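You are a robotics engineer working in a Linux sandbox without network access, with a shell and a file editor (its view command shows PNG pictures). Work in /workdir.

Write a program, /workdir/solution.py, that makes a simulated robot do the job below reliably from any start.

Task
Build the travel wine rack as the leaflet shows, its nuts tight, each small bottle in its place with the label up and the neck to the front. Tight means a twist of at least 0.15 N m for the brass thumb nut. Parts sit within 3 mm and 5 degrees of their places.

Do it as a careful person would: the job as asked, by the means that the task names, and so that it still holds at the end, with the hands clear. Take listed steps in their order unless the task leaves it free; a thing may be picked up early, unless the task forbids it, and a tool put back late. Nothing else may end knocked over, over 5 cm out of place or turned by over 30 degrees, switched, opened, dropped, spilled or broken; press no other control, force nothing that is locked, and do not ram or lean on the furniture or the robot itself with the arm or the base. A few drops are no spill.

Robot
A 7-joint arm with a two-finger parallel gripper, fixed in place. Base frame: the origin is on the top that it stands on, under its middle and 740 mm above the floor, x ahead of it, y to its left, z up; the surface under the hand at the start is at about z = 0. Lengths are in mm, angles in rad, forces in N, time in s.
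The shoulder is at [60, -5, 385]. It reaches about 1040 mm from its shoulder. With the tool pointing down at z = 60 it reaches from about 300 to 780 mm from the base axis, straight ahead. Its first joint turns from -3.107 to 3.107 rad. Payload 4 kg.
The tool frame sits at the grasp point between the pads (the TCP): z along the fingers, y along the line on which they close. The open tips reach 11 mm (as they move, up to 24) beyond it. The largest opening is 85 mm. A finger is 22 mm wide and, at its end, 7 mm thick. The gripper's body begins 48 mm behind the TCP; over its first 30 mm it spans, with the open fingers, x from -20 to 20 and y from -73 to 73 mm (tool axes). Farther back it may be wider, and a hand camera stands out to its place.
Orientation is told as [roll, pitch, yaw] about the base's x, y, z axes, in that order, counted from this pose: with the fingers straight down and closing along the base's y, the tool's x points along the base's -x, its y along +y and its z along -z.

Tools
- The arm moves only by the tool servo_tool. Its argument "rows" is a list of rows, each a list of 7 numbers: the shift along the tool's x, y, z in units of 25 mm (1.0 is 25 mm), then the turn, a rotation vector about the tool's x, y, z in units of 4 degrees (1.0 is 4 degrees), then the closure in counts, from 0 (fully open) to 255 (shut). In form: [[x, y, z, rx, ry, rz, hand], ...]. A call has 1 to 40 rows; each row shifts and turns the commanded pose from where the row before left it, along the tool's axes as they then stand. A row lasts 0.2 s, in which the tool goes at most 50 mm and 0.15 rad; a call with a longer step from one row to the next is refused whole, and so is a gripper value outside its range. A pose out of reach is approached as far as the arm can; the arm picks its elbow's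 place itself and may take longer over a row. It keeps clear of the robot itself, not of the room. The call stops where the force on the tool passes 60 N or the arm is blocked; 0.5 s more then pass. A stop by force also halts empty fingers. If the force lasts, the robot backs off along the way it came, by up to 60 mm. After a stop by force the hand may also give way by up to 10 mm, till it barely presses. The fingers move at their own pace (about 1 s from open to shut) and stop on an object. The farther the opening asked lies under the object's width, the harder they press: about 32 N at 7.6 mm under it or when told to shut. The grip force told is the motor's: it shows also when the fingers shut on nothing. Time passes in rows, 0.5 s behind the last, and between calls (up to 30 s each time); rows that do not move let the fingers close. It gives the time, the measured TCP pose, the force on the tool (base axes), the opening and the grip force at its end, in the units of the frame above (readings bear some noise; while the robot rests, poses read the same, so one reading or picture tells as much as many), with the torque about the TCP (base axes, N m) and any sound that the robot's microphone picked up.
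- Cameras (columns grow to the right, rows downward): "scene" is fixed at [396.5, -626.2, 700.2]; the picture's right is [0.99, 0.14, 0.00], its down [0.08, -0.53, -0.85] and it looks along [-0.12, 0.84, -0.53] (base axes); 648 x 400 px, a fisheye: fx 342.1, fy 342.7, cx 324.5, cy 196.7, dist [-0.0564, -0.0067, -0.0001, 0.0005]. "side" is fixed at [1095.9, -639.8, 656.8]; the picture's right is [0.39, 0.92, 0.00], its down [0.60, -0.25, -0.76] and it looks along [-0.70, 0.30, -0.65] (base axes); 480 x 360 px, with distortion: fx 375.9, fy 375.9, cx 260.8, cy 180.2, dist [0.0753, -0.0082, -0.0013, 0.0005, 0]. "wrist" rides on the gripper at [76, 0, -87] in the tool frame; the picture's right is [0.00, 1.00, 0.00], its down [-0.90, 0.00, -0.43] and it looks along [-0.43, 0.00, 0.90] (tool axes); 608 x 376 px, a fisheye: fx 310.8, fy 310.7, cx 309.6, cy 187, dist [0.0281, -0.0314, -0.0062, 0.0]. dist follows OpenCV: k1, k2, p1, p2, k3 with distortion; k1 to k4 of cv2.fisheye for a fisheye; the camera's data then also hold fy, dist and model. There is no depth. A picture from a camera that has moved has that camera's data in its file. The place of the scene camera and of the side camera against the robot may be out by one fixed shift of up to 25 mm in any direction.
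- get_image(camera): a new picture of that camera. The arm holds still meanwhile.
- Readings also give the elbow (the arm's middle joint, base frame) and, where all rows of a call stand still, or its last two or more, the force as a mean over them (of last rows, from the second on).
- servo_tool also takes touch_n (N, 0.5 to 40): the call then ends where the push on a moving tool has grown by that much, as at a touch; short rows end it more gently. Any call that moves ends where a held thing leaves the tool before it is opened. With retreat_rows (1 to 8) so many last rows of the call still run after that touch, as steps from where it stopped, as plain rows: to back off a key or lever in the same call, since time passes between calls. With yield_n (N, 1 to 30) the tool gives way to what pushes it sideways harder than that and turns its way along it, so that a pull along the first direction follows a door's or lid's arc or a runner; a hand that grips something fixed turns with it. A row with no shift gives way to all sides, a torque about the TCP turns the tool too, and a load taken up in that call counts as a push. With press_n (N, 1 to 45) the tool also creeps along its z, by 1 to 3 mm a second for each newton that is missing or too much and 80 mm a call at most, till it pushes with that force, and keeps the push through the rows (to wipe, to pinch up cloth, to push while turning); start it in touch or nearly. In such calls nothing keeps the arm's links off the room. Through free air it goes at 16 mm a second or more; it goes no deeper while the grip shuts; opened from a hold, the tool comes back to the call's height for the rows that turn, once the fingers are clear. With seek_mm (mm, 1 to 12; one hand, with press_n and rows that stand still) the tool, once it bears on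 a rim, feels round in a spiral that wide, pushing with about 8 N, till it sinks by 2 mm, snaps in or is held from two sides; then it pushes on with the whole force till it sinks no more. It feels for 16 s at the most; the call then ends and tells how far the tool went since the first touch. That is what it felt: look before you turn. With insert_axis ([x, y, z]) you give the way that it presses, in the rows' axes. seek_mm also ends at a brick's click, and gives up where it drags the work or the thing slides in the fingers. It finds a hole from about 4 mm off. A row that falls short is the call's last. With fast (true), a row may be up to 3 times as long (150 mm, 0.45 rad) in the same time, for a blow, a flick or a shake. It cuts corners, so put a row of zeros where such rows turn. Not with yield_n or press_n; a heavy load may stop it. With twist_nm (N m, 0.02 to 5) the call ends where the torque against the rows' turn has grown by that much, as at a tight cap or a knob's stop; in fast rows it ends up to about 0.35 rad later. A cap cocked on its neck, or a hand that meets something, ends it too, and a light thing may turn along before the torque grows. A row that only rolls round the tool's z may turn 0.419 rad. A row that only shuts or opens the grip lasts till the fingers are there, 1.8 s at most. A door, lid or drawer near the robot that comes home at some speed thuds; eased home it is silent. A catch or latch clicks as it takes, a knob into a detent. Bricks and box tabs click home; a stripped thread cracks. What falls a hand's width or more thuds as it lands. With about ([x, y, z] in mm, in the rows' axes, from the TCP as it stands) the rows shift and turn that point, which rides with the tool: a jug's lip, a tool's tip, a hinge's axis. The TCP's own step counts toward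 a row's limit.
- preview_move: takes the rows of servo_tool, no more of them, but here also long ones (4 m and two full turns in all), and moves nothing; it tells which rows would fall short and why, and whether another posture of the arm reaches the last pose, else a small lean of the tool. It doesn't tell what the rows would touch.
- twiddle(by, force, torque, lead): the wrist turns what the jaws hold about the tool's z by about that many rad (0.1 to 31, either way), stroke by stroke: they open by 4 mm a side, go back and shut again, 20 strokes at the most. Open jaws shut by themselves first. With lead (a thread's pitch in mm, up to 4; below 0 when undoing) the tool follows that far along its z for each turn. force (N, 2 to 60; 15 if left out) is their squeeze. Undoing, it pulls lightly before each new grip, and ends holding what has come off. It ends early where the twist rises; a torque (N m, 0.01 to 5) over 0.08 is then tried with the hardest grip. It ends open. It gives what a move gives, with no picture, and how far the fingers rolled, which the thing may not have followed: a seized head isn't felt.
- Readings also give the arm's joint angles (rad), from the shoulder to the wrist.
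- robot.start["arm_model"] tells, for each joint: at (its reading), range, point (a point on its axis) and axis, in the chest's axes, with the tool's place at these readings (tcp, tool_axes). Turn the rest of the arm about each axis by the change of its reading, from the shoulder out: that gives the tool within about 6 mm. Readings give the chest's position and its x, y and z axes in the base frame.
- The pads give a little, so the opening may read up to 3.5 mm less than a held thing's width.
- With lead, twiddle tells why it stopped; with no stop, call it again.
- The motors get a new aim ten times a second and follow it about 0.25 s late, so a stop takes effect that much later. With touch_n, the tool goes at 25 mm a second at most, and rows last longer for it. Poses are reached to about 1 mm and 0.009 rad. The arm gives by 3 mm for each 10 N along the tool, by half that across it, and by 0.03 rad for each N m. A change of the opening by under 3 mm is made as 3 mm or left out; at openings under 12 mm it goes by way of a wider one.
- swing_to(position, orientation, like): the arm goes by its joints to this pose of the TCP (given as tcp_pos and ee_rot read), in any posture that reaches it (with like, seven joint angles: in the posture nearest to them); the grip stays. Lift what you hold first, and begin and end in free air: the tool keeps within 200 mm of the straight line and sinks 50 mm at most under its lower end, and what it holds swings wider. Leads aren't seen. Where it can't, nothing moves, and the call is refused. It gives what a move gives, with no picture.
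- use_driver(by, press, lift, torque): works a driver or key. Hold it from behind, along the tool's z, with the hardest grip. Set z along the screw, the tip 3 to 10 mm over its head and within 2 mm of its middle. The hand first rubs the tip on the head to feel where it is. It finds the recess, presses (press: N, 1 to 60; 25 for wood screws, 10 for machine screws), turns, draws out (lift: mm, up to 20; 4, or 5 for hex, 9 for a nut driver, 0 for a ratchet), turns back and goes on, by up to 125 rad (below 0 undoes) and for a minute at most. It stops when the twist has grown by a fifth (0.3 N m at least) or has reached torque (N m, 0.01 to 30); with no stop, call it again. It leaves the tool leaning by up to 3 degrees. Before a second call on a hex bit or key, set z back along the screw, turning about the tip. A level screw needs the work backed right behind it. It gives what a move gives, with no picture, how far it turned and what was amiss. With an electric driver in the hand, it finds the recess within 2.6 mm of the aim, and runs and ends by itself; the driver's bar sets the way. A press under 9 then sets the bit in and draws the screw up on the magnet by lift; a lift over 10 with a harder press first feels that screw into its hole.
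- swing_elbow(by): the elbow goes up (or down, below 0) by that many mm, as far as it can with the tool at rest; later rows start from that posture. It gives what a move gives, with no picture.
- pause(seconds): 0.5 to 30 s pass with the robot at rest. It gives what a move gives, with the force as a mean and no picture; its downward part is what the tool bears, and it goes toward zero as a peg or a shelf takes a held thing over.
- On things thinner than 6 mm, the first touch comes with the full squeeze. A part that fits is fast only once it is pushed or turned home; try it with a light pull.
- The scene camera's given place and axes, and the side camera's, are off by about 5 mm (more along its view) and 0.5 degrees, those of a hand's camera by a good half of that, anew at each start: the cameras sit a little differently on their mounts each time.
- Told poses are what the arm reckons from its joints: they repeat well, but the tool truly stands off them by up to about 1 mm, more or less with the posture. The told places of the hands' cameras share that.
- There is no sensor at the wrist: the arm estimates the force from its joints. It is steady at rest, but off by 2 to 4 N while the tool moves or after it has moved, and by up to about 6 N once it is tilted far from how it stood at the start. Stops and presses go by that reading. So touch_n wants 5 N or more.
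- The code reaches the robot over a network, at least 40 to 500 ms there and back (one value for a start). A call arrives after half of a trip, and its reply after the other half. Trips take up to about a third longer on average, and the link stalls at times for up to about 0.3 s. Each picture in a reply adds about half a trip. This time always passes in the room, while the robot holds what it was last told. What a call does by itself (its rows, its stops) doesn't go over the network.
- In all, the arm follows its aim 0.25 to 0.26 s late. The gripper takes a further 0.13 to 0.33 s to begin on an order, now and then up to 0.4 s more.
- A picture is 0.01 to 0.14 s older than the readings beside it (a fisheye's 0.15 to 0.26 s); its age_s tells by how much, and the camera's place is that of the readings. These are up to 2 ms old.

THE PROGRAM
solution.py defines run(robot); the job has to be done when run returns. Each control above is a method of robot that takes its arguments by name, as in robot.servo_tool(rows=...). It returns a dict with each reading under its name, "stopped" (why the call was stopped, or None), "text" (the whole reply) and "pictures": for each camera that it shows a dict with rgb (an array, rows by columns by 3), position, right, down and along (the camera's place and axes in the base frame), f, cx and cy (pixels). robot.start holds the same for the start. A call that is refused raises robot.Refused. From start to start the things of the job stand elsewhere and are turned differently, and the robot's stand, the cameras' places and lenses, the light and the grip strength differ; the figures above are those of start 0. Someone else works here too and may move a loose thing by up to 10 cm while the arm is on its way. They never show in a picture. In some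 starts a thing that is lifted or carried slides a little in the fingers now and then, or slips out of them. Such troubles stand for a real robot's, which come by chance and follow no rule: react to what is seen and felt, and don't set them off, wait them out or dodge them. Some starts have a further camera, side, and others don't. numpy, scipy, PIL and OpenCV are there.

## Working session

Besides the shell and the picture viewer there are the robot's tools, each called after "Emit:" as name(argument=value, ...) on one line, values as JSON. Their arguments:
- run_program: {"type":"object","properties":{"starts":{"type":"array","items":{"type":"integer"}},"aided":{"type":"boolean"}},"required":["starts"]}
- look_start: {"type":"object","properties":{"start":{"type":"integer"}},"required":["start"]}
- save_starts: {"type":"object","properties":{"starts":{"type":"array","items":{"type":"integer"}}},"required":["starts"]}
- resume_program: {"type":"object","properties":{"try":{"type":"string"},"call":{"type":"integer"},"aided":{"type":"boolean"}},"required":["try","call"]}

Start 0 reads:
t: 0.0
tcp_pos: [517.2, -167.8, 334.8]
ee_rot: [0.0, -0.002, 0.0]
contact_force: [0.0, 0.0, 0.0]
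wrist_torque: [0.0, 0.0, 0.0]
gripper_width: 85.3
grip_force: 0.0
joint angles: [0.087, 0.538, 0.714, 1.482, -0.363, 1.255, -2.471]
elbow: [278.8, 12.1, 744.1]
chest position: [-0.0, -0.0, 384.9]
chest axes: [[1.0, -0.0002, 0.0], [0.0002, 1.0, 0.0], [0.0, 0.0, 1.0]]
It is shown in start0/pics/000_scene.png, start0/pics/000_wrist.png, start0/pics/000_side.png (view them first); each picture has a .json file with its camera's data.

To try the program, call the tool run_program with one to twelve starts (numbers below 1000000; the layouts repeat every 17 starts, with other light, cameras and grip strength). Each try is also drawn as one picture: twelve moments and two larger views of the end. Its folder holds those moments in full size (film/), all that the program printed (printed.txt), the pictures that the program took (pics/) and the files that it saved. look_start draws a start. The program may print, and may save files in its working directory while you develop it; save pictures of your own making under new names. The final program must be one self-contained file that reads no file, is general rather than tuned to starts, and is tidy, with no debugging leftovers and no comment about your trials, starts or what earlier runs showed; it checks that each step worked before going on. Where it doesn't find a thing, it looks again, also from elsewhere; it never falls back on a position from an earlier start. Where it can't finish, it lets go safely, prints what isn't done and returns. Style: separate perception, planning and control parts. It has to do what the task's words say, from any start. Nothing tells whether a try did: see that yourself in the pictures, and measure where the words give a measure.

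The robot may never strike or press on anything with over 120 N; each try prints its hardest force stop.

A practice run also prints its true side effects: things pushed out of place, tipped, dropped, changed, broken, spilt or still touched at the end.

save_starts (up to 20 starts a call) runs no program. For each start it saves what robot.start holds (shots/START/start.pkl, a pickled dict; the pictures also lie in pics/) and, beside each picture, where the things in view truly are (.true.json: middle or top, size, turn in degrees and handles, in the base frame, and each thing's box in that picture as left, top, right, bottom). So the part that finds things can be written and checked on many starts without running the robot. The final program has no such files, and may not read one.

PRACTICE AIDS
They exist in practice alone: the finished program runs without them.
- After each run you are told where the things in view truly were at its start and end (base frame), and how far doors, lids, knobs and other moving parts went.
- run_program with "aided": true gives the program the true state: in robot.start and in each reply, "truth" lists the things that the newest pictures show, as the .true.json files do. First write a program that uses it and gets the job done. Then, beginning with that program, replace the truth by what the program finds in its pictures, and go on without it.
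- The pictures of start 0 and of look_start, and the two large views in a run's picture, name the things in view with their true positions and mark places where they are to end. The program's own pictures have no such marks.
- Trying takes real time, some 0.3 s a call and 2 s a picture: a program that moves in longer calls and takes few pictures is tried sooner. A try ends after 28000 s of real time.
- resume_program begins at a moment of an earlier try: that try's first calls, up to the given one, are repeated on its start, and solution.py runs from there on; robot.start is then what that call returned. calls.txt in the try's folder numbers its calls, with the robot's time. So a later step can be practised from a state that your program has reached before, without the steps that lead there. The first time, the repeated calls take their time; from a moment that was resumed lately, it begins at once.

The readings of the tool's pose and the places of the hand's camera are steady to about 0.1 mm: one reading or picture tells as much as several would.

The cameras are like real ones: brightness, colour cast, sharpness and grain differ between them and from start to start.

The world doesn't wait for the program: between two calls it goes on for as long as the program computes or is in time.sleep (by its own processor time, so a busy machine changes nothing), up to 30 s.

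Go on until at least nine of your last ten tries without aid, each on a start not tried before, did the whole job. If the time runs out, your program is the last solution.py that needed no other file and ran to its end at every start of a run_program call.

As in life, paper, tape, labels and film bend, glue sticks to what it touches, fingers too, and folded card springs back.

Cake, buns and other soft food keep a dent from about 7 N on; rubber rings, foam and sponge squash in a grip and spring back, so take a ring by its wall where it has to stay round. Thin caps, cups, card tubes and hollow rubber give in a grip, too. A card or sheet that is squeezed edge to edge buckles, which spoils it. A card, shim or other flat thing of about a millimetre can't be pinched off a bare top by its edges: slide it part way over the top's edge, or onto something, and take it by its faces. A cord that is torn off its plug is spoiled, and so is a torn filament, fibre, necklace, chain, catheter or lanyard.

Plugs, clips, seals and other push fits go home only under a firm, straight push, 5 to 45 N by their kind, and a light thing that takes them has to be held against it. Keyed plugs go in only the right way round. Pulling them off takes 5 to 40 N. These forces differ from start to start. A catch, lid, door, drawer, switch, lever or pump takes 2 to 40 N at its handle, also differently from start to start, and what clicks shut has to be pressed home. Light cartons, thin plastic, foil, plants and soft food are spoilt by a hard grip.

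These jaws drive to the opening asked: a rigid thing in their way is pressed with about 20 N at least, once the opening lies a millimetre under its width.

```bash
cd /workdir; ls -laR . | head -50; cat start0/pics/*.json; nproc; free -g; python3 -c "import cv2, scipy, numpy; print(cv2.__version__, scipy.__version__, numpy.__version__)"
```

```text
.:
total 16
drwxr-xr-x  4 agent agent 4096 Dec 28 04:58 .
drwxr-xr-x 22 root  root  4096 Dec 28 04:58 ..
drwxr-xr-x  2 agent agent 4096 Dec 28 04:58 pics
drwxr-xr-x  3 agent agent 4096 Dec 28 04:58 start0

./pics:
total 8
drwxr-xr-x 2 agent agent 4096 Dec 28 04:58 .
drwxr-xr-x 4 agent agent 4096 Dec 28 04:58 ..

./start0:
total 12
drwxr-xr-x 3 agent agent 4096 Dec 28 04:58 .
drwxr-xr-x 4 agent agent 4096 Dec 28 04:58 ..
drwxr-xr-x 2 agent agent 4096 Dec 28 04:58 pics

./start0/pics:
total 1020
drwxr-xr-x 2 agent agent   4096 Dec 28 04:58 .
drwxr-xr-x 3 agent agent   4096 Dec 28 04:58 ..
-rw-r--r-- 1 agent agent    272 Jan  1  1970 000_scene.json
-rw-r--r-- 1 agent agent 404407 Jan  1  1970 000_scene.png
-rw-r--r-- 1 agent agent    274 Jan  1  1970 000_side.json
-rw-r--r-- 1 agent agent 301940 Jan  1  1970 000_side.png
-rw-r--r-- 1 agent agent    266 Jan  1  1970 000_wrist.json
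-rw-r--r-- 1 agent agent 312662 Jan  1  1970 000_wrist.png
{"position": [396.5, -626.2, 700.2], "right": [0.9894, 0.1449, 0.0], "down": [0.0773, -0.5277, -0.8459], "along": [-0.1226, 0.837, -0.5333], "f": 342.1, "cx": 324.5, "cy": 196.7, "fy": 342.7, "dist": [-0.0564, -0.0067, -0.0001, 0.0005], "model": "fisheye", "age_s": 0.211}{"position": [1095.9, -639.8, 656.8], "right": [0.3884, 0.9215, 0.0], "down": [0.596, -0.2512, -0.7627], "along": [-0.7028, 0.2962, -0.6468], "f": 375.9, "cx": 260.8, "cy": 180.2, "fy": 375.9, "dist": [0.0753, -0.0082, -0.0013, 0.0005, 0], "model": "radial", "age_s": 0.048}{"position": [441.7, -168.3, 421.8], "right": [-0.0031, 1.0, -0.0002], "down": [0.9019, 0.0029, 0.432], "along": [0.432, 0.0011, -0.9019], "f": 310.8, "cx": 309.6, "cy": 187.0, "fy": 310.7, "dist": [0.0281, -0.0314, -0.0062, 0.0], "model": "fisheye", "age_s": 0.202}2
               total        used        free      shared  buff/cache   available
Mem:               3           0           3           0           0           3
Swap:              0           0           0
4.12.0 1.16.1 2.3.5
```

View /workdir/start0/pics/000_scene.png

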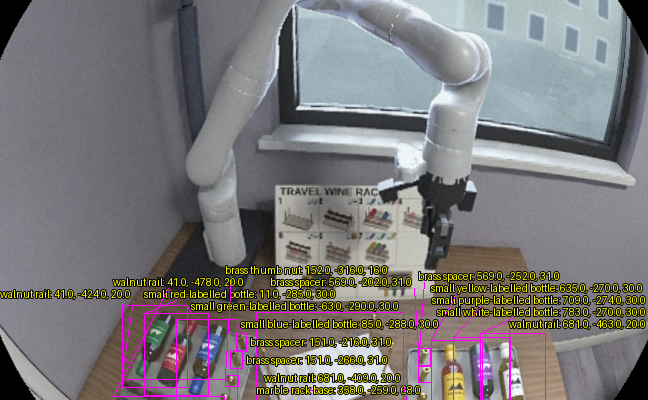

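View /workdir/start0/pics/000_wrist.png

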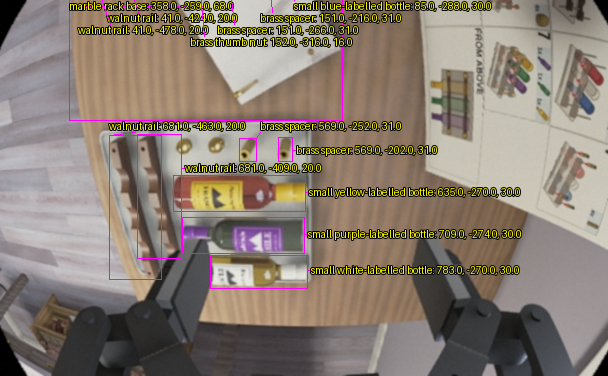

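View /workdir/start0/pics/000_side.png

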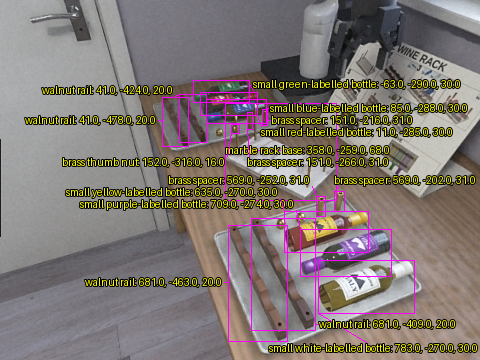

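Emit:
save_starts(starts=[0,1,2,3,4,5,6,7,8,9,10,11,12,13,14,15,16])

```text
shots/0: start.pkl, pics/000_scene.true.json, pics/000_wrist.true.json, pics/000_side.true.json
shots/1: start.pkl, pics/000_scene.true.json, pics/000_wrist.true.json, pics/000_side.true.json
shots/2: start.pkl, pics/000_scene.true.json, pics/000_wrist.true.json, pics/000_side.true.json
shots/3: start.pkl, pics/000_scene.true.json, pics/000_wrist.true.json, pics/000_side.true.json
shots/4: start.pkl, pics/000_scene.true.json, pics/000_wrist.true.json, pics/000_side.true.json
shots/5: start.pkl, pics/000_scene.true.json, pics/000_wrist.true.json, pics/000_side.true.json
shots/6: start.pkl, pics/000_scene.true.json, pics/000_wrist.true.json, pics/000_side.true.json
shots/7: start.pkl, pics/000_scene.true.json, pics/000_wrist.true.json, pics/000_side.true.json
shots/8: start.pkl, pics/000_scene.true.json, pics/000_wrist.true.json, pics/000_side.true.json
shots/9: start.pkl, pics/000_scene.true.json, pics/000_wrist.true.json, pics/000_side.true.json
shots/10: start.pkl, pics/000_scene.true.json, pics/000_wrist.true.json, pics/000_side.true.json
shots/11: start.pkl, pics/000_scene.true.json, pics/000_wrist.true.json, pics/000_side.true.json
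shots/12: start.pkl, pics/000_scene.true.json, pics/000_wrist.true.json, pics/000_side.true.json
shots/13: start.pkl, pics/000_scene.true.json, pics/000_wrist.true.json, pics/000_side.true.json
shots/14: start.pkl, pics/000_scene.true.json, pics/000_wrist.true.json, pics/000_side.true.json
shots/15: start.pkl, pics/000_scene.true.json, pics/000_wrist.true.json, pics/000_side.true.json
shots/16: start.pkl, pics/000_scene.true.json, pics/000_wrist.true.json, pics/000_side.true.json
```

```bash
cd /workdir; ls -R shots/0; for f in shots/0/pics/*.true.json; do echo $f; cat $f; echo; done; python3 -c "
import pickle
d=pickle.load(open('shots/0/start.pkl','rb'))
for k,v in d.items():
    if k=='pictures':
        for c,p in v.items(): print(c,{a:(b if a!='rgb' else b.shape) for a,b in p.items()})
    else: print(k,v)
"
```

```text
shots/0:
pics
start.pkl

shots/0/pics:
000_scene.json
000_scene.png
000_scene.true.json
000_side.json
000_side.png
000_side.true.json
000_wrist.json
000_wrist.png
000_wrist.true.json
shots/0/pics/000_scene.true.json
{"time_s": 0.0, "things": [{"name": "marble rack base", "centre": [358.0, -259.0, 68.0], "size": [270.0, 151.0, 136.0], "yaw": -151.0, "tilt": 0, "foot_top_z": [0.0, 136.0], "box": [256, 312, 403, 421]}, {"name": "small green-labelled bottle", "centre": [-63.0, -290.0, 30.0], "size": [49.0, 49.0, 190.0], "yaw": -179.0, "tilt": 90, "foot_top_z": [5.0, 54.0], "box": [122, 305, 187, 387]}, {"name": "small red-labelled bottle", "centre": [11.0, -285.0, 30.0], "size": [49.0, 49.0, 190.0], "yaw": 1.0, "tilt": 90, "foot_top_z": [5.0, 54.0], "box": [144, 313, 208, 395]}, {"name": "small blue-labelled bottle", "centre": [85.0, -288.0, 30.0], "size": [49.0, 49.0, 190.0], "yaw": -179.0, "tilt": 90, "foot_top_z": [5.0, 54.0], "box": [176, 319, 237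, 403]}, {"name": "walnut rail", "centre": [41.0, -424.0, 20.0], "size": [260.0, 16.0, 30.0], "yaw": 1.0, "tilt": 0, "foot_top_z": [5.0, 35.0], "box": [121, 379, 229, 426]}, {"name": "brass spacer", "centre": [151.0, -216.0, 31.0], "size": [15.0, 15.0, 52.0], "yaw": 1.0, "tilt": 0, "foot_top_z": [5.0, 57.0], "box": [236, 333, 246, 351]}, {"name": "walnut rail", "centre": [41.0, -478.0, 20.0], "size": [260.0, 16.0, 30.0], "yaw": 1.0, "tilt": 0, "foot_top_z": [5.0, 35.0], "box": [113, 396, 224, 448]}, {"name": "brass spacer", "centre": [151.0, -266.0, 31.0], "size": [15.0, 15.0, 52.0], "yaw": 1.0, "tilt": 0, "foot_top_z": [5.0, 57.0], "box": [230, 350, 242, 368]}, {"name": "small white-labelled bottle", "centre": [783.0, -270.0, 30.0], "size": [49.0, 49.0, 190.0], "yaw": 0.0, "tilt": 90, "foot_top_z": [5.0, 54.0], "box": [480, 333, 545, 423]}, {"name": "small purple-labelled bottle", "centre": [709.0, -274.0, 30.0], "size": [49.0, 49.0, 190.0], "yaw": 180.0, "tilt": 90, "foot_top_z": [5.0, 54.0], "box": [453, 337, 510, 425]}, {"name": "small yellow-labelled bottle", "centre": [635.0, -270.0, 30.0], "size": [49.0, 49.0, 190.0], "yaw": 0.0, "tilt": 90, "foot_top_z": [5.0, 54.0], "box": [431, 340, 482, 425]}, {"name": "walnut rail", "centre": [681.0, -409.0, 20.0], "size": [260.0, 16.0, 30.0], "yaw": 0.0, "tilt": 0, "foot_top_z": [5.0, 35.0], "box": [407, 404, 536, 459]}, {"name": "brass spacer", "centre": [569.0, -202.0, 31.0], "size": [15.0, 15.0, 52.0], "yaw": 0.0, "tilt": 0, "foot_top_z": [5.0, 57.0], "box": [418, 348, 430, 365]}, {"name": "walnut rail", "centre": [681.0, -463.0, 20.0], "size": [260.0, 16.0, 30.0], "yaw": 0.0, "tilt": 0, "foot_top_z": [5.0, 35.0], "box": [405, 422, 541, 482]}, {"name": "brass spacer", "centre": [569.0, -252.0, 31.0], "size": [15.0, 15.0,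 52.0], "yaw": 0.0, "tilt": 0, "foot_top_z": [5.0, 57.0], "box": [418, 366, 431, 382]}, {"name": "brass thumb nut", "centre": [152.0, -316.0, 16.0], "size": [22.0, 22.0, 22.0], "yaw": 1.0, "tilt": 0, "foot_top_z": [5.0, 27.0], "box": [225, 375, 238, 386]}]}
shots/0/pics/000_side.true.json
{"time_s": 0.0, "things": [{"name": "marble rack base", "centre": [358.0, -259.0, 68.0], "size": [270.0, 151.0, 136.0], "yaw": -151.0, "tilt": 0, "foot_top_z": [0.0, 136.0], "box": [225, 103, 336, 200]}, {"name": "small green-labelled bottle", "centre": [-63.0, -290.0, 30.0], "size": [49.0, 49.0, 190.0], "yaw": -179.0, "tilt": 90, "foot_top_z": [5.0, 54.0], "box": [193, 80, 249, 102]}, {"name": "small red-labelled bottle", "centre": [11.0, -285.0, 30.0], "size": [49.0, 49.0, 190.0], "yaw": 1.0, "tilt": 90, "foot_top_z": [5.0, 54.0], "box": [200, 92, 257, 115]}, {"name": "small blue-labelled bottle", "centre": [85.0, -288.0, 30.0], "size": [49.0, 49.0, 190.0], "yaw": -179.0, "tilt": 90, "foot_top_z": [5.0, 54.0], "box": [206, 99, 266, 123]}, {"name": "walnut rail", "centre": [41.0, -424.0, 20.0], "size": [260.0, 16.0, 30.0], "yaw": 1.0, "tilt": 0, "foot_top_z": [5.0, 35.0], "box": [179, 94, 206, 142]}, {"name": "brass spacer", "centre": [151.0, -216.0, 31.0], "size": [15.0, 15.0, 52.0], "yaw": 1.0, "tilt": 0, "foot_top_z": [5.0, 57.0], "box": [262, 109, 267, 125]}, {"name": "walnut rail", "centre": [41.0, -478.0, 20.0], "size": [260.0, 16.0, 30.0], "yaw": 1.0, "tilt": 0, "foot_top_z": [5.0, 35.0], "box": [162, 97, 188, 146]}, {"name": "brass spacer", "centre": [151.0, -266.0, 31.0], "size": [15.0, 15.0, 52.0], "yaw": 1.0, "tilt": 0, "foot_top_z": [5.0, 57.0], "box": [247, 112, 252, 129]}, {"name": "small white-labelled bottle", "centre": [783.0, -270.0, 30.0], "size": [49.0, 49.0, 190.0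], "yaw": 0.0, "tilt": 90, "foot_top_z": [5.0, 54.0], "box": [318, 260, 414, 313]}, {"name": "small purple-labelled bottle", "centre": [709.0, -274.0, 30.0], "size": [49.0, 49.0, 190.0], "yaw": 180.0, "tilt": 90, "foot_top_z": [5.0, 54.0], "box": [300, 229, 391, 276]}, {"name": "small yellow-labelled bottle", "centre": [635.0, -270.0, 30.0], "size": [49.0, 49.0, 190.0], "yaw": 0.0, "tilt": 90, "foot_top_z": [5.0, 54.0], "box": [284, 211, 368, 252]}, {"name": "walnut rail", "centre": [681.0, -409.0, 20.0], "size": [260.0, 16.0, 30.0], "yaw": 0.0, "tilt": 0, "foot_top_z": [5.0, 35.0], "box": [251, 218, 315, 330]}, {"name": "brass spacer", "centre": [569.0, -202.0, 31.0], "size": [15.0, 15.0, 52.0], "yaw": 0.0, "tilt": 0, "foot_top_z": [5.0, 57.0], "box": [334, 191, 344, 211]}, {"name": "walnut rail", "centre": [681.0, -463.0, 20.0], "size": [260.0, 16.0, 30.0], "yaw": 0.0, "tilt": 0, "foot_top_z": [5.0, 35.0], "box": [228, 225, 287, 341]}, {"name": "brass spacer", "centre": [569.0, -252.0, 31.0], "size": [15.0, 15.0, 52.0], "yaw": 0.0, "tilt": 0, "foot_top_z": [5.0, 57.0], "box": [316, 196, 325, 216]}, {"name": "brass thumb nut", "centre": [152.0, -316.0, 16.0], "size": [22.0, 22.0, 22.0], "yaw": 1.0, "tilt": 0, "foot_top_z": [5.0, 27.0], "box": [231, 124, 239, 133]}]}
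shots/0/pics/000_wrist.true.json
{"time_s": 0.0, "things": [{"name": "marble rack base", "centre": [358.0, -259.0, 68.0], "size": [270.0, 151.0, 136.0], "yaw": -151.0, "tilt": 0, "foot_top_z": [0.0, 136.0], "box": [69, -138, 342, 120]}, {"name": "small green-labelled bottle", "centre": [-63.0, -290.0, 30.0], "size": [49.0, 49.0, 190.0], "yaw": -179.0, "tilt": 90, "foot_top_z": [5.0, 54.0]}, {"name": "small red-labelled bottle", "centre": [11.0, -285.0, 30.0], "size": [49.0, 49.0, 190.0], "yaw": 1.0, "tilt": 90, "foot_top_z": [5.0, 54.0]}, {"name": "small blue-labelled bottle", "centre": [85.0, -288.0, 30.0], "size": [49.0, 49.0, 190.0], "yaw": -179.0, "tilt": 90, "foot_top_z": [5.0, 54.0], "box": [204, -155, 290, -142]}, {"name": "walnut rail", "centre": [41.0, -424.0, 20.0], "size": [260.0, 16.0, 30.0], "yaw": 1.0, "tilt": 0, "foot_top_z": [5.0, 35.0], "box": [107, -133, 169, -82]}, {"name": "brass spacer", "centre": [151.0, -216.0, 31.0], "size": [15.0, 15.0, 52.0], "yaw": 1.0, "tilt": 0, "foot_top_z": [5.0, 57.0], "box": [260, -153, 284, -129]}, {"name": "walnut rail", "centre": [41.0, -478.0, 20.0], "size": [260.0, 16.0, 30.0], "yaw": 1.0, "tilt": 0, "foot_top_z": [5.0, 35.0], "box": [78, -124, 143, -67]}, {"name": "brass spacer", "centre": [151.0, -266.0, 31.0], "size": [15.0, 15.0, 52.0], "yaw": 1.0, "tilt": 0, "foot_top_z": [5.0, 57.0], "box": [217, -149, 252, -122]}, {"name": "small white-labelled bottle", "centre": [783.0, -270.0, 30.0], "size": [49.0, 49.0, 190.0], "yaw": 0.0, "tilt": 90, "foot_top_z": [5.0, 54.0], "box": [210, 255, 307, 288]}, {"name": "small purple-labelled bottle", "centre": [709.0, -274.0, 30.0], "size": [49.0, 49.0, 190.0], "yaw": 180.0, "tilt": 90, "foot_top_z": [5.0, 54.0], "box": [182, 217, 304, 253]}, {"name": "small yellow-labelled bottle",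 "centre": [635.0, -270.0, 30.0], "size": [49.0, 49.0, 190.0], "yaw": 0.0, "tilt": 90, "foot_top_z": [5.0, 54.0], "box": [173, 175, 305, 211]}, {"name": "walnut rail", "centre": [681.0, -409.0, 20.0], "size": [260.0, 16.0, 30.0], "yaw": 0.0, "tilt": 0, "foot_top_z": [5.0, 35.0], "box": [137, 134, 181, 258]}, {"name": "brass spacer", "centre": [569.0, -202.0, 31.0], "size": [15.0, 15.0, 52.0], "yaw": 0.0, "tilt": 0, "foot_top_z": [5.0, 57.0], "box": [278, 137, 292, 161]}, {"name": "walnut rail", "centre": [681.0, -463.0, 20.0], "size": [260.0, 16.0, 30.0], "yaw": 0.0, "tilt": 0, "foot_top_z": [5.0, 35.0], "box": [109, 135, 161, 279]}, {"name": "brass spacer", "centre": [569.0, -252.0, 31.0], "size": [15.0, 15.0, 52.0], "yaw": 0.0, "tilt": 0, "foot_top_z": [5.0, 57.0], "box": [239, 138, 256, 161]}, {"name": "brass thumb nut", "centre": [152.0, -316.0, 16.0], "size": [22.0, 22.0, 22.0], "yaw": 1.0, "tilt": 0, "foot_top_z": [5.0, 27.0], "box": [190, -134, 218, -114]}]}
stopped None
text t: 0.0
tcp_pos: [517.2, -167.8, 334.8]
ee_rot: [0.0, -0.002, 0.0]
contact_force: [0.0, 0.0, 0.0]
wrist_torque: [0.0, 0.0, 0.0]
gripper_width: 85.3
grip_force: 0.0
joint angles: [0.087, 0.538, 0.714, 1.482, -0.363, 1.255, -2.471]
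elbow: [278.8, 12.1, 744.1]
chest position: [-0.0, -0.0, 384.9]
chest axes: [[1.0, -0.0002, 0.0], [0.0002, 1.0, 0.0], [0.0, 0.0, 1.0]]
t 0.0
tcp_pos [517.2, -167.8, 334.8]
ee_rot [0.0, -0.002, 0.0]
contact_force [0.0, 0.0, 0.0]
wrist_torque [0.0, 0.0, 0.0]
gripper_width 85.3
grip_force 0.0
joint angles [0.087, 0.538, 0.714, 1.482, -0.363, 1.255, -2.471]
elbow [278.8, 12.1, 744.1]
chest position [-0.0, -0.0, 384.9]
chest axes [[1.0, -0.0002, 0.0], [0.0002, 1.0, 0.0], [0.0, 0.0, 1.0]]
scene {'position': array([ 396.5, -626.2,  700.2]), 'right': array([0.9894, 0.1449, 0.    ]), 'down': array([ 0.0773, -0.5277, -0.8459]), 'along': array([-0.1226,  0.837 , -0.5333]), 'f': 342.1, 'cx': 324.5, 'cy': 196.7, 'fy': 342.7, 'dist': array([-0.0564, -0.0067, -0.0001,  0.0005]), 'model': 'fisheye', 'age_s': 0.211, 'rgb': (400, 648, 3)}
wrist {'position': array([ 441.7, -168.3,  421.8]), 'right': array([-3.1e-03,  1.0e+00, -2.0e-04]), 'down': array([0.9019, 0.0029, 0.432 ]), 'along': array([ 0.432 ,  0.0011, -0.9019]), 'f': 310.8, 'cx': 309.6, 'cy': 187.0, 'fy': 310.7, 'dist': array([ 0.0281, -0.0314, -0.0062,  0.    ]), 'model': 'fisheye', 'age_s': 0.202, 'rgb': (376, 608, 3)}
side {'position': array([1095.9, -639.8,  656.8]), 'right': array([0.3884, 0.9215, 0.    ]), 'down': array([ 0.596 , -0.2512, -0.7627]), 'along': array([-0.7028,  0.2962, -0.6468]), 'f': 375.9, 'cx': 260.8, 'cy': 180.2, 'fy': 375.9, 'dist': array([ 0.0753, -0.0082, -0.0013,  0.0005,  0.    ]), 'model': 'radial', 'age_s': 0.048, 'rgb': (360, 480, 3)}
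arm_model {'at': [0.08779, 0.53826, 0.71471, 1.48266, -0.36216, 1.25419, -2.47174], 'range': [[-3.05433, 3.05433], [-2.19911, 2.19911], [-3.05433, 3.05433], [0.03491, 2.53073], [-3.05433, 3.05433], [-2.04204, 2.04204], [-3.05433, 3.05433]], 'point': [[60.0, 0.0, -128.3], [60.5, -5.4, 0.0], [168.5, -2.2, 180.7], [279.0, 12.3, 359.2], [437.6, -105.5, 292.4], [516.7, -167.8, 259.6], [517.1, -167.7, 92.1]], 'axis': [[0.0, 0.0, 1.0], [-0.0877, 0.9961, 0.0], [-0.5106, -0.045, -0.8586], [0.4943, 0.8018, -0.3359], [-0.7457, 0.5897, 0.3101], [0.6205, 0.7842, 0.001], [-0.0017, 0.0001, 1.0]], 'slides': [False, False, False, False, False, False, False], 'tcp': [517.4, -167.7, -49.9], 'tool_axes': [[-1.0, -0.0005, -0.0017], [-0.0005, 1.0, -0.0001], [0.0017, -0.0001, -1.0]]}
```

```bash
cd /workdir; mkdir -p v; cat > mont.py <<'E'
import sys, cv2, numpy as np
def mont(files,out,cols=2,s=1.0):
    ims=[cv2.imread(f) if isinstance(f,str) else f for f in files]
    ims=[cv2.resize(i,None,fx=s,fy=s,interpolation=cv2.INTER_CUBIC) for i in ims]
    h=max(i.shape[0] for i in ims); w=max(i.shape[1] for i in ims)
    rows=(len(ims)+cols-1)//cols
    M=np.zeros((rows*h,cols*w,3),np.uint8)
    for k,i in enumerate(ims):
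        M[(k//cols)*h:(k//cols)*h+i.shape[0],(k%cols)*w:(k%cols)*w+i.shape[1]]=i
    cv2.imwrite(out,M)
if __name__=='__main__':
    mont(sys.argv[4:],sys.argv[1],int(sys.argv[2]),float(sys.argv[3]))
E
python3 mont.py v/a.png 3 1 shots/{0,1,2,3,4,5,6,7,8}/pics/000_scene.png;python3 mont.py v/b.png 3 1 shots/{0,1,2,3,4,5,6,7,8}/pics/000_wrist.png; python3 mont.py v/c.png 1 2.5 shots/0/pics/000_scene.png
```

```text
(no output)
```

View /workdir/v/a.png

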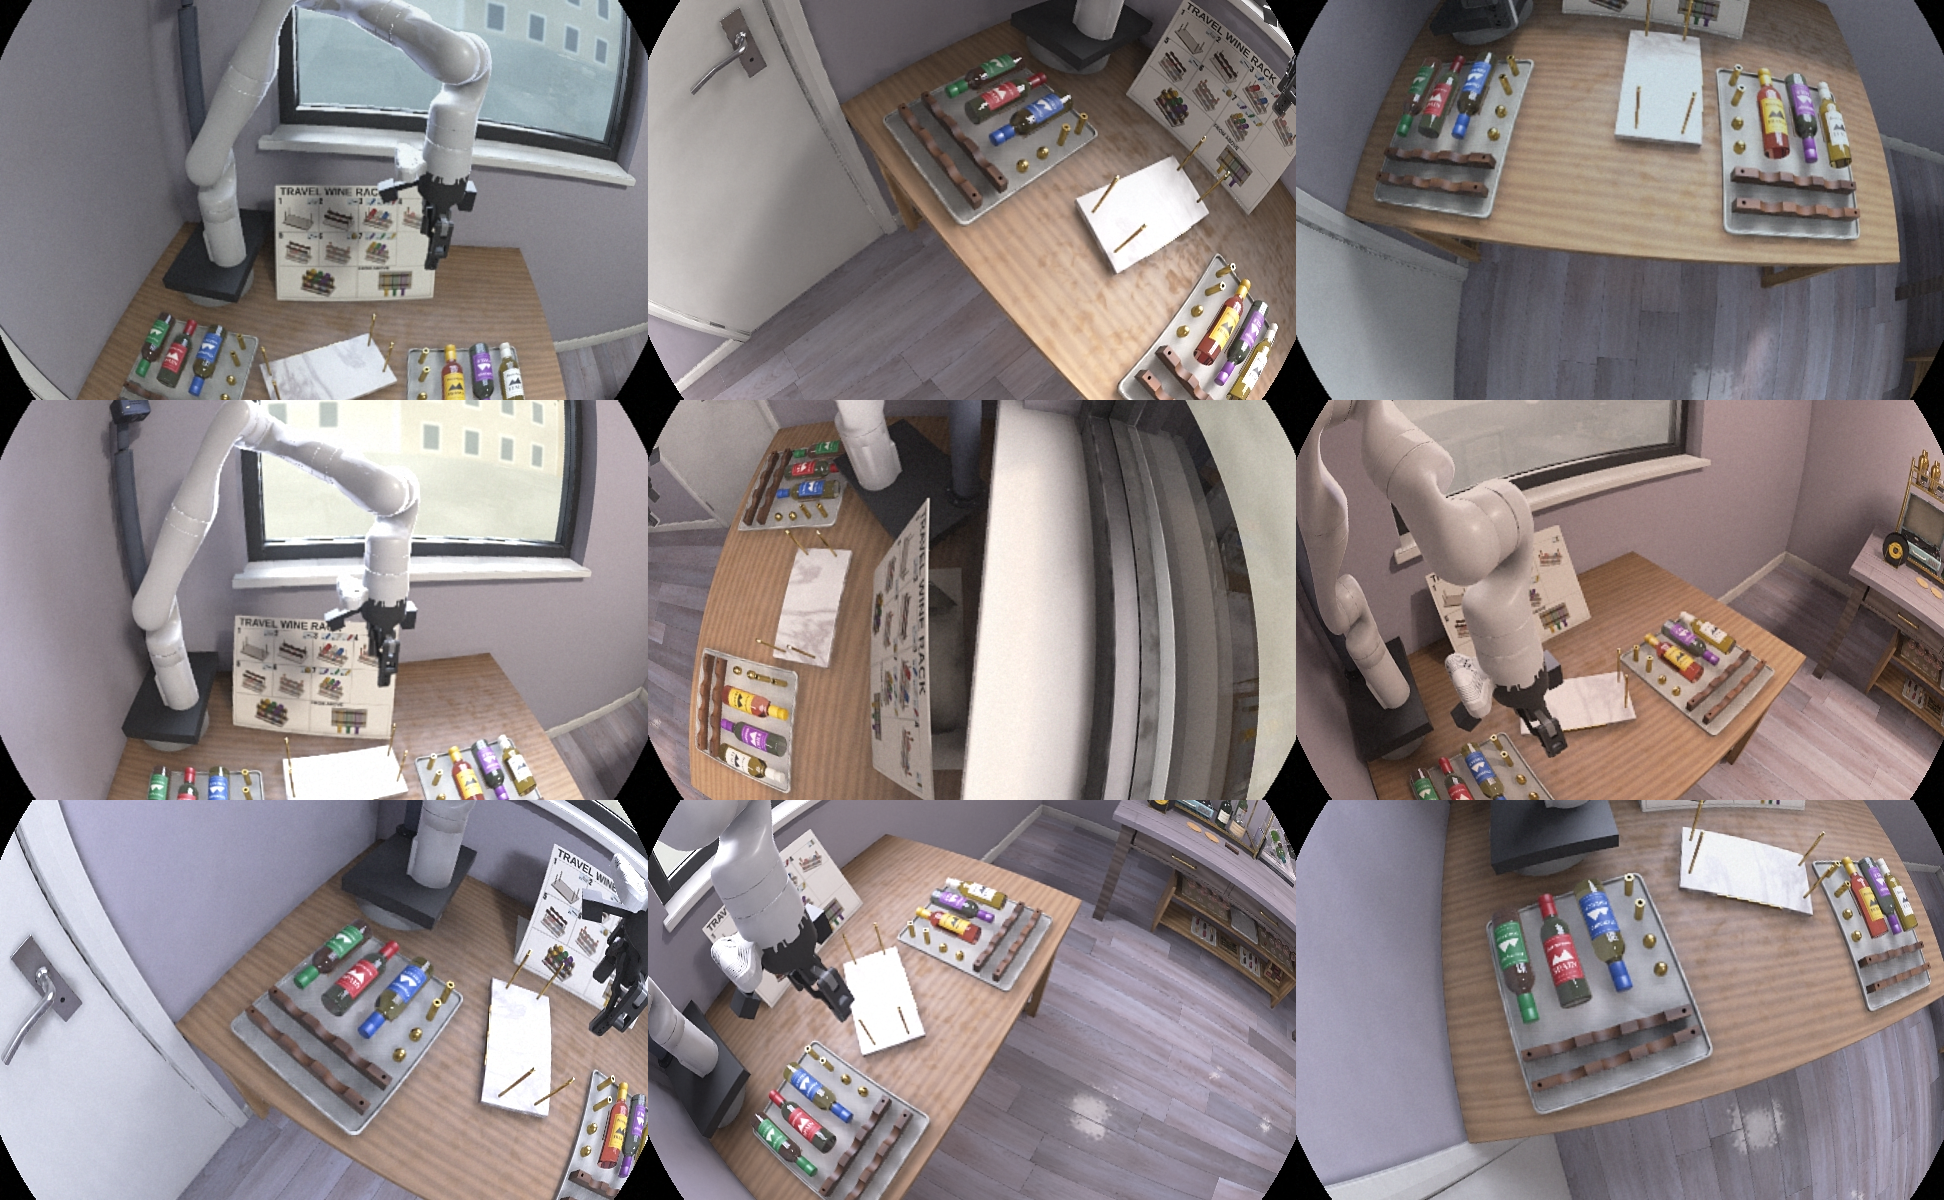

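View /workdir/v/b.png

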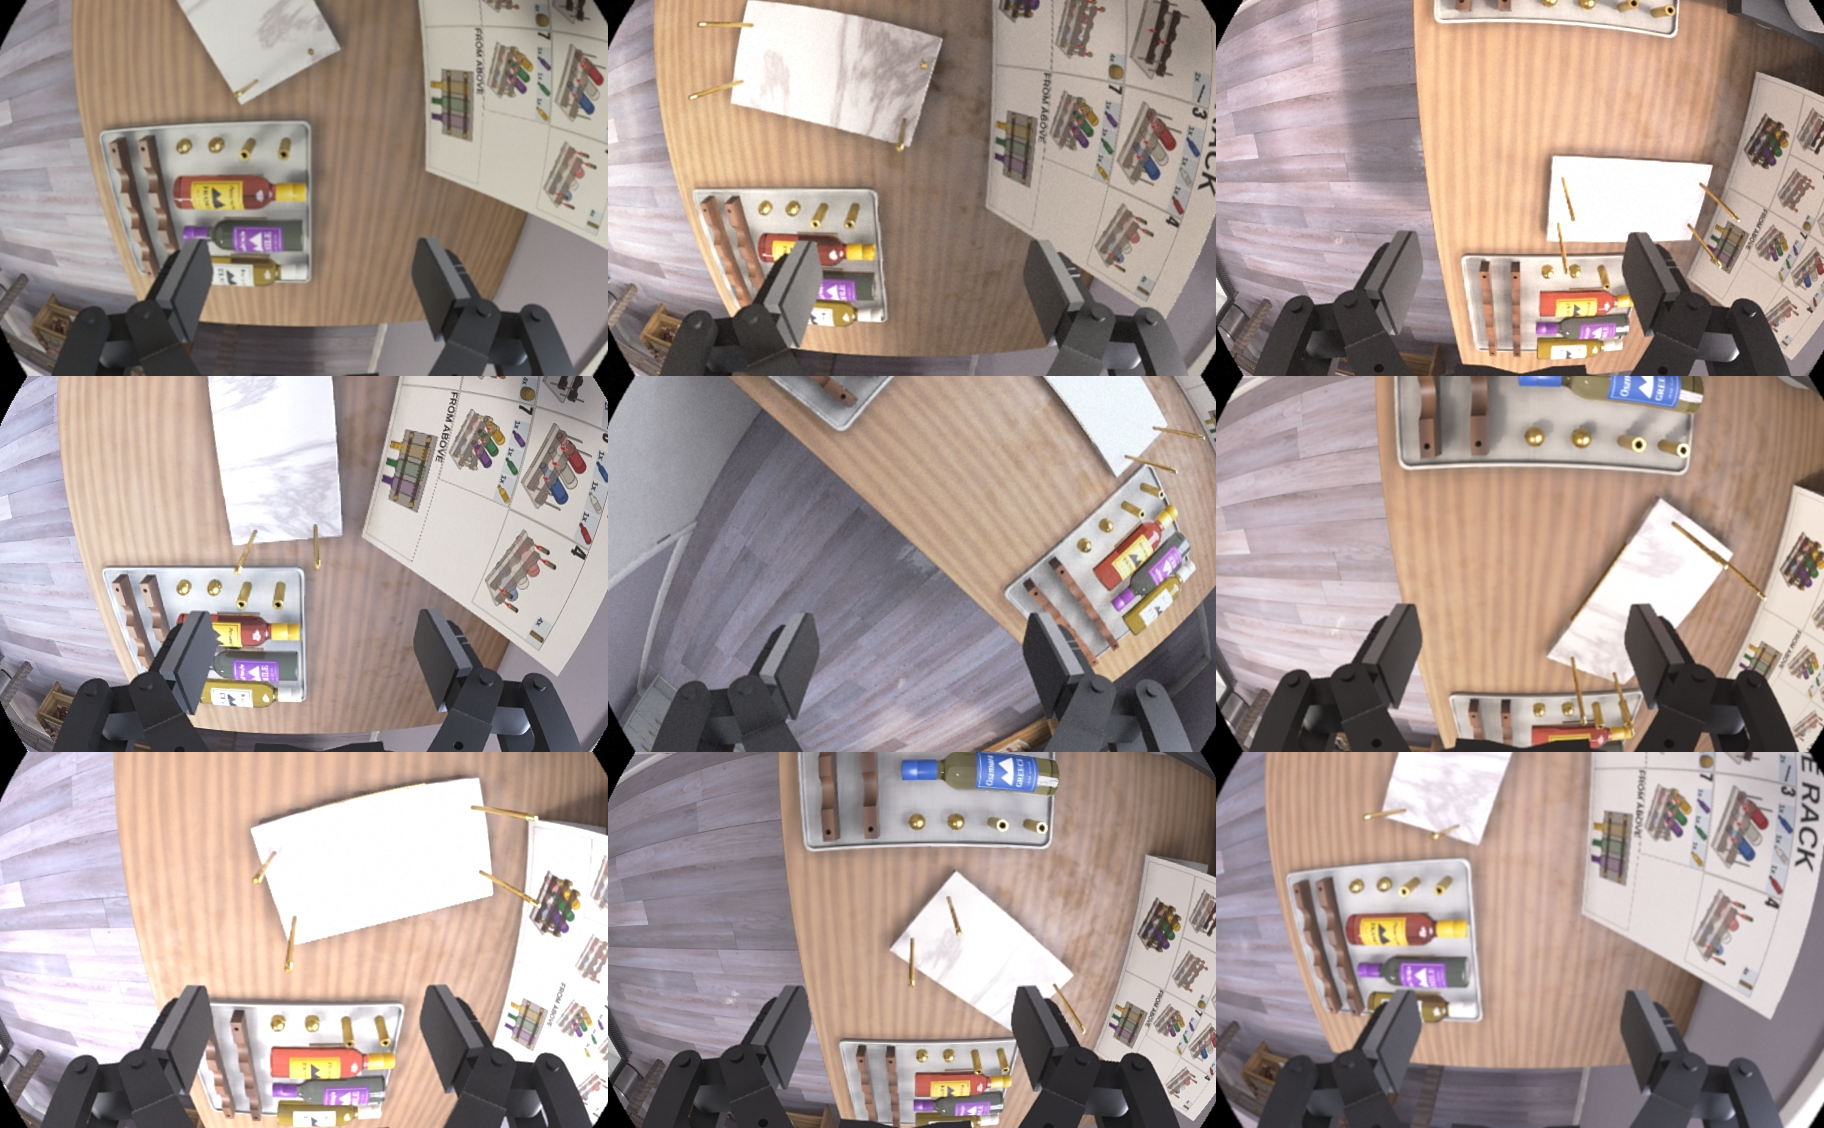

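```bash
cd /workdir; python3 - <<'E'
import json,glob,pickle
for s in range(17):
    T={}
    for f in glob.glob(f'shots/{s}/pics/*.true.json'):
        for t in json.load(open(f))['things']:
            T[(t['name'],tuple(t['centre']))]=t
    d=pickle.load(open(f'shots/{s}/start.pkl','rb'))
    print('==',s,d['tcp_pos'],d['ee_rot'],d['joint angles'],d['chest position'],list(d['pictures']), d['pictures']['wrist']['f'], d['pictures']['wrist']['dist'],d['pictures']['wrist']['rgb'].shape)
    print('  '+'; '.join(f"{k[0].replace('small ','').replace('-labelled bottle','').replace('brass ','')} {int(k[1][0])},{int(k[1][1])},{int(k[1][2])} y{int(t['yaw'])}" for k,t in sorted(T.items())))
E
```

```text
== 0 [517.2, -167.8, 334.8] [0.0, -0.002, 0.0] [0.087, 0.538, 0.714, 1.482, -0.363, 1.255, -2.471] [-0.0, -0.0, 384.9] ['scene', 'wrist', 'side'] 310.8 [ 0.0281 -0.0314 -0.0062  0.    ] (376, 608, 3)
  spacer 151,-266,31 y1; spacer 151,-216,31 y1; spacer 569,-252,31 y0; spacer 569,-202,31 y0; thumb nut 152,-316,16 y1; marble rack base 358,-259,68 y-151; blue 85,-288,30 y-179; green -63,-290,30 y-179; purple 709,-274,30 y180; red 11,-285,30 y1; white 783,-270,30 y0; yellow 635,-270,30 y0; walnut rail 41,-478,20 y1; walnut rail 41,-424,20 y1; walnut rail 681,-463,20 y0; walnut rail 681,-409,20 y0
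== 1 [470.8, -104.9, 326.4] [0.0, 0.0, 0.0] [0.374, 0.443, 0.901, 1.719, -0.375, 1.162, -2.51] [-0.0, 0.0, 384.9] ['scene', 'wrist', 'side'] 310.8 [ 0.0281 -0.0314 -0.0062  0.    ] (376, 608, 3)
  spacer 200,-262,31 y-3; spacer 203,-212,31 y-3; spacer 619,-252,31 y0; spacer 619,-202,31 y0; thumb nut 197,-312,16 y-3; marble rack base 413,-226,68 y74; blue 133,-280,30 y177; green -15,-271,30 y177; purple 759,-274,30 y180; red 60,-271,30 y-3; white 833,-270,30 y0; yellow 685,-270,30 y0; walnut rail 76,-466,20 y-3; walnut rail 79,-412,20 y-3; walnut rail 731,-463,20 y0; walnut rail 731,-409,20 y0
== 2 [274.0, -395.3, 350.0] [-0.004, -0.001, 0.002] [-1.028, 0.379, 0.07, 1.571, -0.028, 1.19, -2.037] [0.0, -0.2, 384.7] ['scene', 'wrist', 'side'] 310.8 [ 0.0281 -0.0314 -0.0062  0.    ] (376, 608, 3)
  spacer 132,-263,31 y-2; spacer 133,-213,31 y-2; spacer 569,-252,31 y0; spacer 569,-202,31 y0; thumb nut 131,-313,16 y-2; marble rack base 428,-220,68 y88; blue 65,-283,30 y178; green -83,-279,30 y178; purple 709,-274,30 y180; red -8,-277,30 y-2; white 783,-270,30 y0; yellow 635,-270,30 y0; walnut rail 14,-471,20 y-2; walnut rail 16,-417,20 y-2; walnut rail 681,-463,20 y0; walnut rail 681,-409,20 y0
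== 3 [522.2, -150.6, 313.7] [0.0, 0.0, 0.0] [0.145, 0.567, 0.747, 1.525, -0.401, 1.206, -2.473] [-0.2, 0.0, 384.8] ['scene', 'wrist', 'side'] 310.8 [ 0.0281 -0.0314 -0.0062  0.    ] (376, 608, 3)
  spacer 241,-198,31 y5; spacer 246,-248,31 y5; spacer 672,-246,31 y0; spacer 672,-196,31 y0; thumb nut 251,-297,16 y5; marble rack base 462,-195,68 y4; blue 182,-276,30 y-175; green 35,-290,30 y-175; purple 811,-269,30 y180; red 108,-279,30 y5; white 886,-265,30 y0; yellow 738,-264,30 y0; walnut rail 149,-415,20 y5; walnut rail 154,-468,20 y5; walnut rail 782,-458,20 y0; walnut rail 783,-404,20 y0
== 4 [522.5, -149.1, 350.3] [0.0, 0.0, 0.0] [0.185, 0.546, 0.82, 1.456, -0.403, 1.314, -2.477] [0.2, -0.1, 384.6] ['scene', 'wrist', 'side'] 310.8 [ 0.0281 -0.0314 -0.0062  0.    ] (376, 608, 3)
  spacer 209,-72,31 y48; spacer 246,-106,31 y48; spacer 510,224,31 y45; spacer 545,189,31 y45; thumb nut 283,-140,16 y48; marble rack base 353,113,68 y45; blue 217,-169,30 y-132; green 118,-279,30 y-132; purple 660,272,30 y-135; red 165,-221,30 y48; white 709,327,30 y45; yellow 605,223,30 y45; walnut rail 286,-294,20 y48; walnut rail 326,-331,20 y48; walnut rail 735,157,20 y45; walnut rail 774,119,20 y45
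== 5 [299.4, -378.6, 264.8] [0.0, 0.0, 0.0] [-0.974, 0.476, 0.052, 1.723, -0.03, 0.944, -2.105] [-0.0, -0.1, 384.8] ['scene', 'wrist', 'side'] 310.8 [ 0.0281 -0.0314 -0.0062  0.    ] (376, 608, 3)
  spacer 240,-267,31 y0; spacer 241,-217,31 y0; spacer 669,-252,31 y0; spacer 669,-202,31 y0; thumb nut 240,-317,16 y0; marble rack base 456,-217,68 y-28; blue 174,-288,30 y180; green 26,-287,30 y180; purple 809,-274,30 y180; red 100,-284,30 y0; white 883,-270,30 y0; yellow 735,-270,30 y0; walnut rail 127,-477,20 y0; walnut rail 127,-423,20 y0; walnut rail 781,-463,20 y0; walnut rail 781,-409,20 y0
== 6 [391.1, -300.4, 273.2] [0.0, 0.0, 0.002] [-0.66, 0.463, 0.115, 1.714, -0.063, 0.969, -2.342] [0.1, 0.0, 384.8] ['scene', 'wrist', 'side'] 310.8 [ 0.0281 -0.0314 -0.0062  0.    ] (376, 608, 3)
  spacer 196,-270,31 y-7; spacer 203,-220,31 y-7; spacer 619,-252,31 y0; spacer 619,-202,31 y0; thumb nut 190,-320,16 y-7; marble rack base 382,-220,68 y-75; blue 128,-283,30 y173; green -19,-265,30 y173; purple 759,-274,30 y180; red 55,-270,30 y-7; white 833,-270,30 y0; yellow 685,-270,30 y0; walnut rail 59,-465,20 y-7; walnut rail 66,-412,20 y-7; walnut rail 731,-463,20 y0; walnut rail 731,-409,20 y0
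== 7 [313.5, -363.1, 331.3] [0.002, 0.0, 0.0] [-0.904, 0.386, 0.086, 1.625, -0.037, 1.134, -2.143] [-0.3, -0.2, 384.7] ['scene', 'wrist', 'side'] 310.8 [ 0.0281 -0.0314 -0.0062  0.    ] (376, 608, 3)
  spacer 260,-211,31 y1; spacer 261,-261,31 y1; spacer 669,-252,31 y0; spacer 669,-202,31 y0; thumb nut 262,-311,16 y1; marble rack base 470,-250,68 y52; blue 195,-284,30 y-179; green 47,-286,30 y-179; purple 809,-274,30 y180; red 121,-281,30 y1; white 883,-270,30 y0; yellow 735,-270,30 y0; walnut rail 151,-419,20 y1; walnut rail 152,-473,20 y1; walnut rail 781,-463,20 y0; walnut rail 781,-409,20 y0
== 8 [536.1, -90.1, 349.3] [-0.002, 0.0, 0.002] [0.326, 0.552, 0.848, 1.463, -0.417, 1.316, -2.585] [0.1, 0.1, 384.6] ['scene', 'wrist', 'side'] 310.8 [ 0.0281 -0.0314 -0.0062  0.    ] (376, 608, 3)
  spacer 124,-189,31 y6; spacer 130,-238,31 y6; spacer 569,-252,31 y0; spacer 569,-202,31 y0; thumb nut 135,-288,16 y6; marble rack base 365,-177,68 y-20; blue 67,-268,30 y-174; green -81,-284,30 y-174; purple 709,-274,30 y-180; red -7,-272,30 y6; white 783,-270,30 y0; yellow 635,-270,30 y0; walnut rail 36,-420,20 y3; walnut rail 42,-461,20 y6; walnut rail 681,-463,20 y0; walnut rail 681,-409,20 y0
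== 9 [523.9, 45.2, 352.8] [0.0, 0.0, -0.002] [-0.557, 0.698, -1.189, 1.477, 0.649, 1.401, 2.484] [0.1, 0.0, 385.0] ['scene', 'wrist', 'side'] 310.8 [ 0.0281 -0.0314 -0.0062  0.    ] (376, 608, 3)
  spacer 153,-266,31 y-2; spacer 155,-216,31 y-2; spacer 569,-252,31 y0; spacer 569,-202,31 y0; thumb nut 151,-316,16 y-2; marble rack base 387,-255,68 y64; blue 86,-285,30 y178; green -62,-279,30 y178; purple 709,-274,30 y180; red 13,-278,30 y-2; white 783,-270,30 y0; yellow 635,-270,30 y0; walnut rail 33,-472,20 y-2; walnut rail 35,-418,20 y-2; walnut rail 681,-463,20 y0; walnut rail 681,-409,20 y0
== 10 [338.3, -407.1, 248.6] [0.0, 0.0, 0.0] [-0.93, 0.586, 0.066, 1.583, -0.044, 0.974, -2.129] [-0.0, -0.1, 384.7] ['scene', 'wrist', 'side'] 310.8 [ 0.0281 -0.0314 -0.0062  0.    ] (376, 608, 3)
  spacer 95,-192,31 y5; spacer 99,-242,31 y5; spacer 519,-252,31 y0; spacer 519,-202,31 y0; thumb nut 103,-291,16 y5; marble rack base 322,-213,68 y-46; blue 35,-269,30 y-175; green -113,-281,30 y-175; purple 659,-274,30 y180; red -39,-271,30 y5; white 733,-270,30 y0; yellow 585,-270,30 y0; walnut rail 0,-407,20 y5; walnut rail 4,-461,20 y5; walnut rail 631,-463,20 y0; walnut rail 631,-409,20 y0
== 11 [276.8, -398.3, 342.8] [0.0, 0.0, 0.0] [-1.031, 0.396, 0.063, 1.567, -0.026, 1.178, -2.042] [-0.0, 0.0, 384.7] ['scene', 'wrist', 'side'] 310.8 [ 0.0281 -0.0314 -0.0062  0.    ] (376, 608, 3)
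  spacer 113,-252,31 y0; spacer 113,-202,31 y0; spacer 519,-252,31 y0; spacer 519,-202,31 y0; thumb nut 113,-302,16 y0; marble rack base 312,-248,68 y-46; blue 47,-274,30 y180; green -101,-274,30 y180; purple 659,-274,30 y180; red -27,-270,30 y0; white 733,-270,30 y0; yellow 585,-270,30 y0; walnut rail 1,-463,20 y0; walnut rail 1,-409,20 y0; walnut rail 631,-463,20 y0; walnut rail 631,-409,20 y0
== 12 [542.0, -35.9, 326.4] [0.002, 0.0, 0.0] [0.651, 0.836, 1.431, 1.52, -0.827, 1.503, -2.353] [-0.0, 0.0, 384.6] ['scene', 'wrist', 'side'] 310.8 [ 0.0281 -0.0314 -0.0062  0.    ] (376, 608, 3)
  spacer 213,-252,31 y0; spacer 213,-202,31 y0; spacer 619,-252,31 y0; spacer 619,-202,31 y0; thumb nut 213,-302,16 y0; marble rack base 416,-272,68 y99; blue 147,-274,30 y180; green -1,-274,30 y180; purple 759,-274,30 y180; red 73,-270,30 y0; white 833,-270,30 y0; yellow 685,-270,30 y0; walnut rail 101,-463,20 y0; walnut rail 101,-409,20 y0; walnut rail 731,-463,20 y0; walnut rail 731,-409,20 y0
== 13 [483.6, -45.5, 307.1] [0.0, 0.0, 0.0] [0.531, 0.487, 0.935, 1.749, -0.431, 1.126, -2.601] [-0.0, 0.1, 384.8] ['scene', 'wrist', 'side'] 310.8 [ 0.0281 -0.0314 -0.0062  0.    ] (376, 608, 3)
  spacer 208,-159,31 y3; spacer 211,-209,31 y3; spacer 619,-202,31 y0; spacer 619,-152,31 y0; thumb nut 213,-259,16 y3; marble rack base 376,-167,68 y83; blue 146,-234,30 y-177; green -2,-242,30 y-177; purple 759,-224,30 y180; red 72,-234,30 y3; white 833,-220,30 y0; yellow 685,-220,30 y0; walnut rail 107,-371,20 y3; walnut rail 110,-425,20 y3; walnut rail 731,-413,20 y0; walnut rail 731,-359,20 y0
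== 14 [148.7, -397.4, 326.9] [0.0, 0.0, 0.0] [-1.316, 0.314, 0.051, 1.751, -0.017, 1.079, -1.77] [-0.2, -0.0, 384.8] ['scene', 'wrist', 'side'] 310.8 [ 0.0281 -0.0314 -0.0062  0.    ] (376, 608, 3)
  spacer 242,-267,31 y-8; spacer 249,-218,31 y-8; spacer 669,-252,31 y0; spacer 669,-202,31 y0; thumb nut 234,-317,16 y-8; marble rack base 452,-214,68 y-74; blue 173,-279,30 y172; green 27,-258,30 y172; purple 809,-274,30 y180; red 100,-265,30 y-8; white 883,-270,30 y0; yellow 735,-270,30 y0; walnut rail 100,-460,20 y-8; walnut rail 108,-406,20 y-8; walnut rail 781,-463,20 y0; walnut rail 781,-409,20 y0
== 15 [332.0, -390.5, 310.3] [0.0, 0.0, 0.0] [-0.929, 0.476, 0.058, 1.55, -0.03, 1.114, -2.15] [-0.1, -0.2, 384.9] ['scene', 'wrist', 'side'] 310.8 [ 0.0281 -0.0314 -0.0062  0.    ] (376, 608, 3)
  spacer 228,-198,31 y2; spacer 229,-248,31 y2; spacer 669,-252,31 y0; spacer 669,-202,31 y0; thumb nut 231,-298,16 y2; marble rack base 459,-245,68 y-146; blue 164,-272,30 y-178; green 16,-277,30 y-178; purple 809,-274,30 y180; red 90,-271,30 y2; white 883,-270,30 y0; yellow 735,-270,30 y0; walnut rail 123,-409,20 y2; walnut rail 124,-463,20 y2; walnut rail 781,-463,20 y0; walnut rail 781,-409,20 y0
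== 16 [97.7, -520.6, 286.3] [0.0, 0.0, 0.0] [-1.412, 0.602, 0.148, 1.419, -0.093, 1.127, -1.567] [-0.0, 0.1, 384.8] ['scene', 'wrist', 'side'] 310.8 [ 0.0281 -0.0314 -0.0062  0.    ] (376, 608, 3)
  spacer 205,-210,31 y3; spacer 208,-260,31 y3; spacer 619,-252,31 y0; spacer 619,-202,31 y0; thumb nut 210,-310,16 y3; marble rack base 405,-237,68 y-75; blue 143,-285,30 y-177; green -5,-293,30 y-177; purple 759,-274,30 y180; red 69,-285,30 y3; white 833,-270,30 y0; yellow 685,-270,30 y0; walnut rail 104,-422,20 y3; walnut rail 107,-476,20 y3; walnut rail 731,-463,20 y0; walnut rail 731,-409,20 y0
```

Emit:
look_start(start=1)

```text
t: 0.0
tcp_pos: [470.8, -104.9, 326.4]
ee_rot: [0.0, 0.0, 0.0]
contact_force: [0.0, 0.0, 0.0]
wrist_torque: [0.0, 0.0, 0.0]
gripper_width: 85.1
grip_force: 0.0
joint angles: [0.374, 0.443, 0.901, 1.719, -0.375, 1.162, -2.51]
elbow: [235.1, 59.9, 763.0]
chest position: [-0.0, 0.0, 384.9]
chest axes: [[1.0, -0.0002, 0.0], [0.0002, 1.0, 0.0], [0.0, 0.0, 1.0]]
pictures: runs/002_start1/pics/000_scene.png, runs/002_start1/pics/000_wrist.png, runs/002_start1/pics/000_side.png
```

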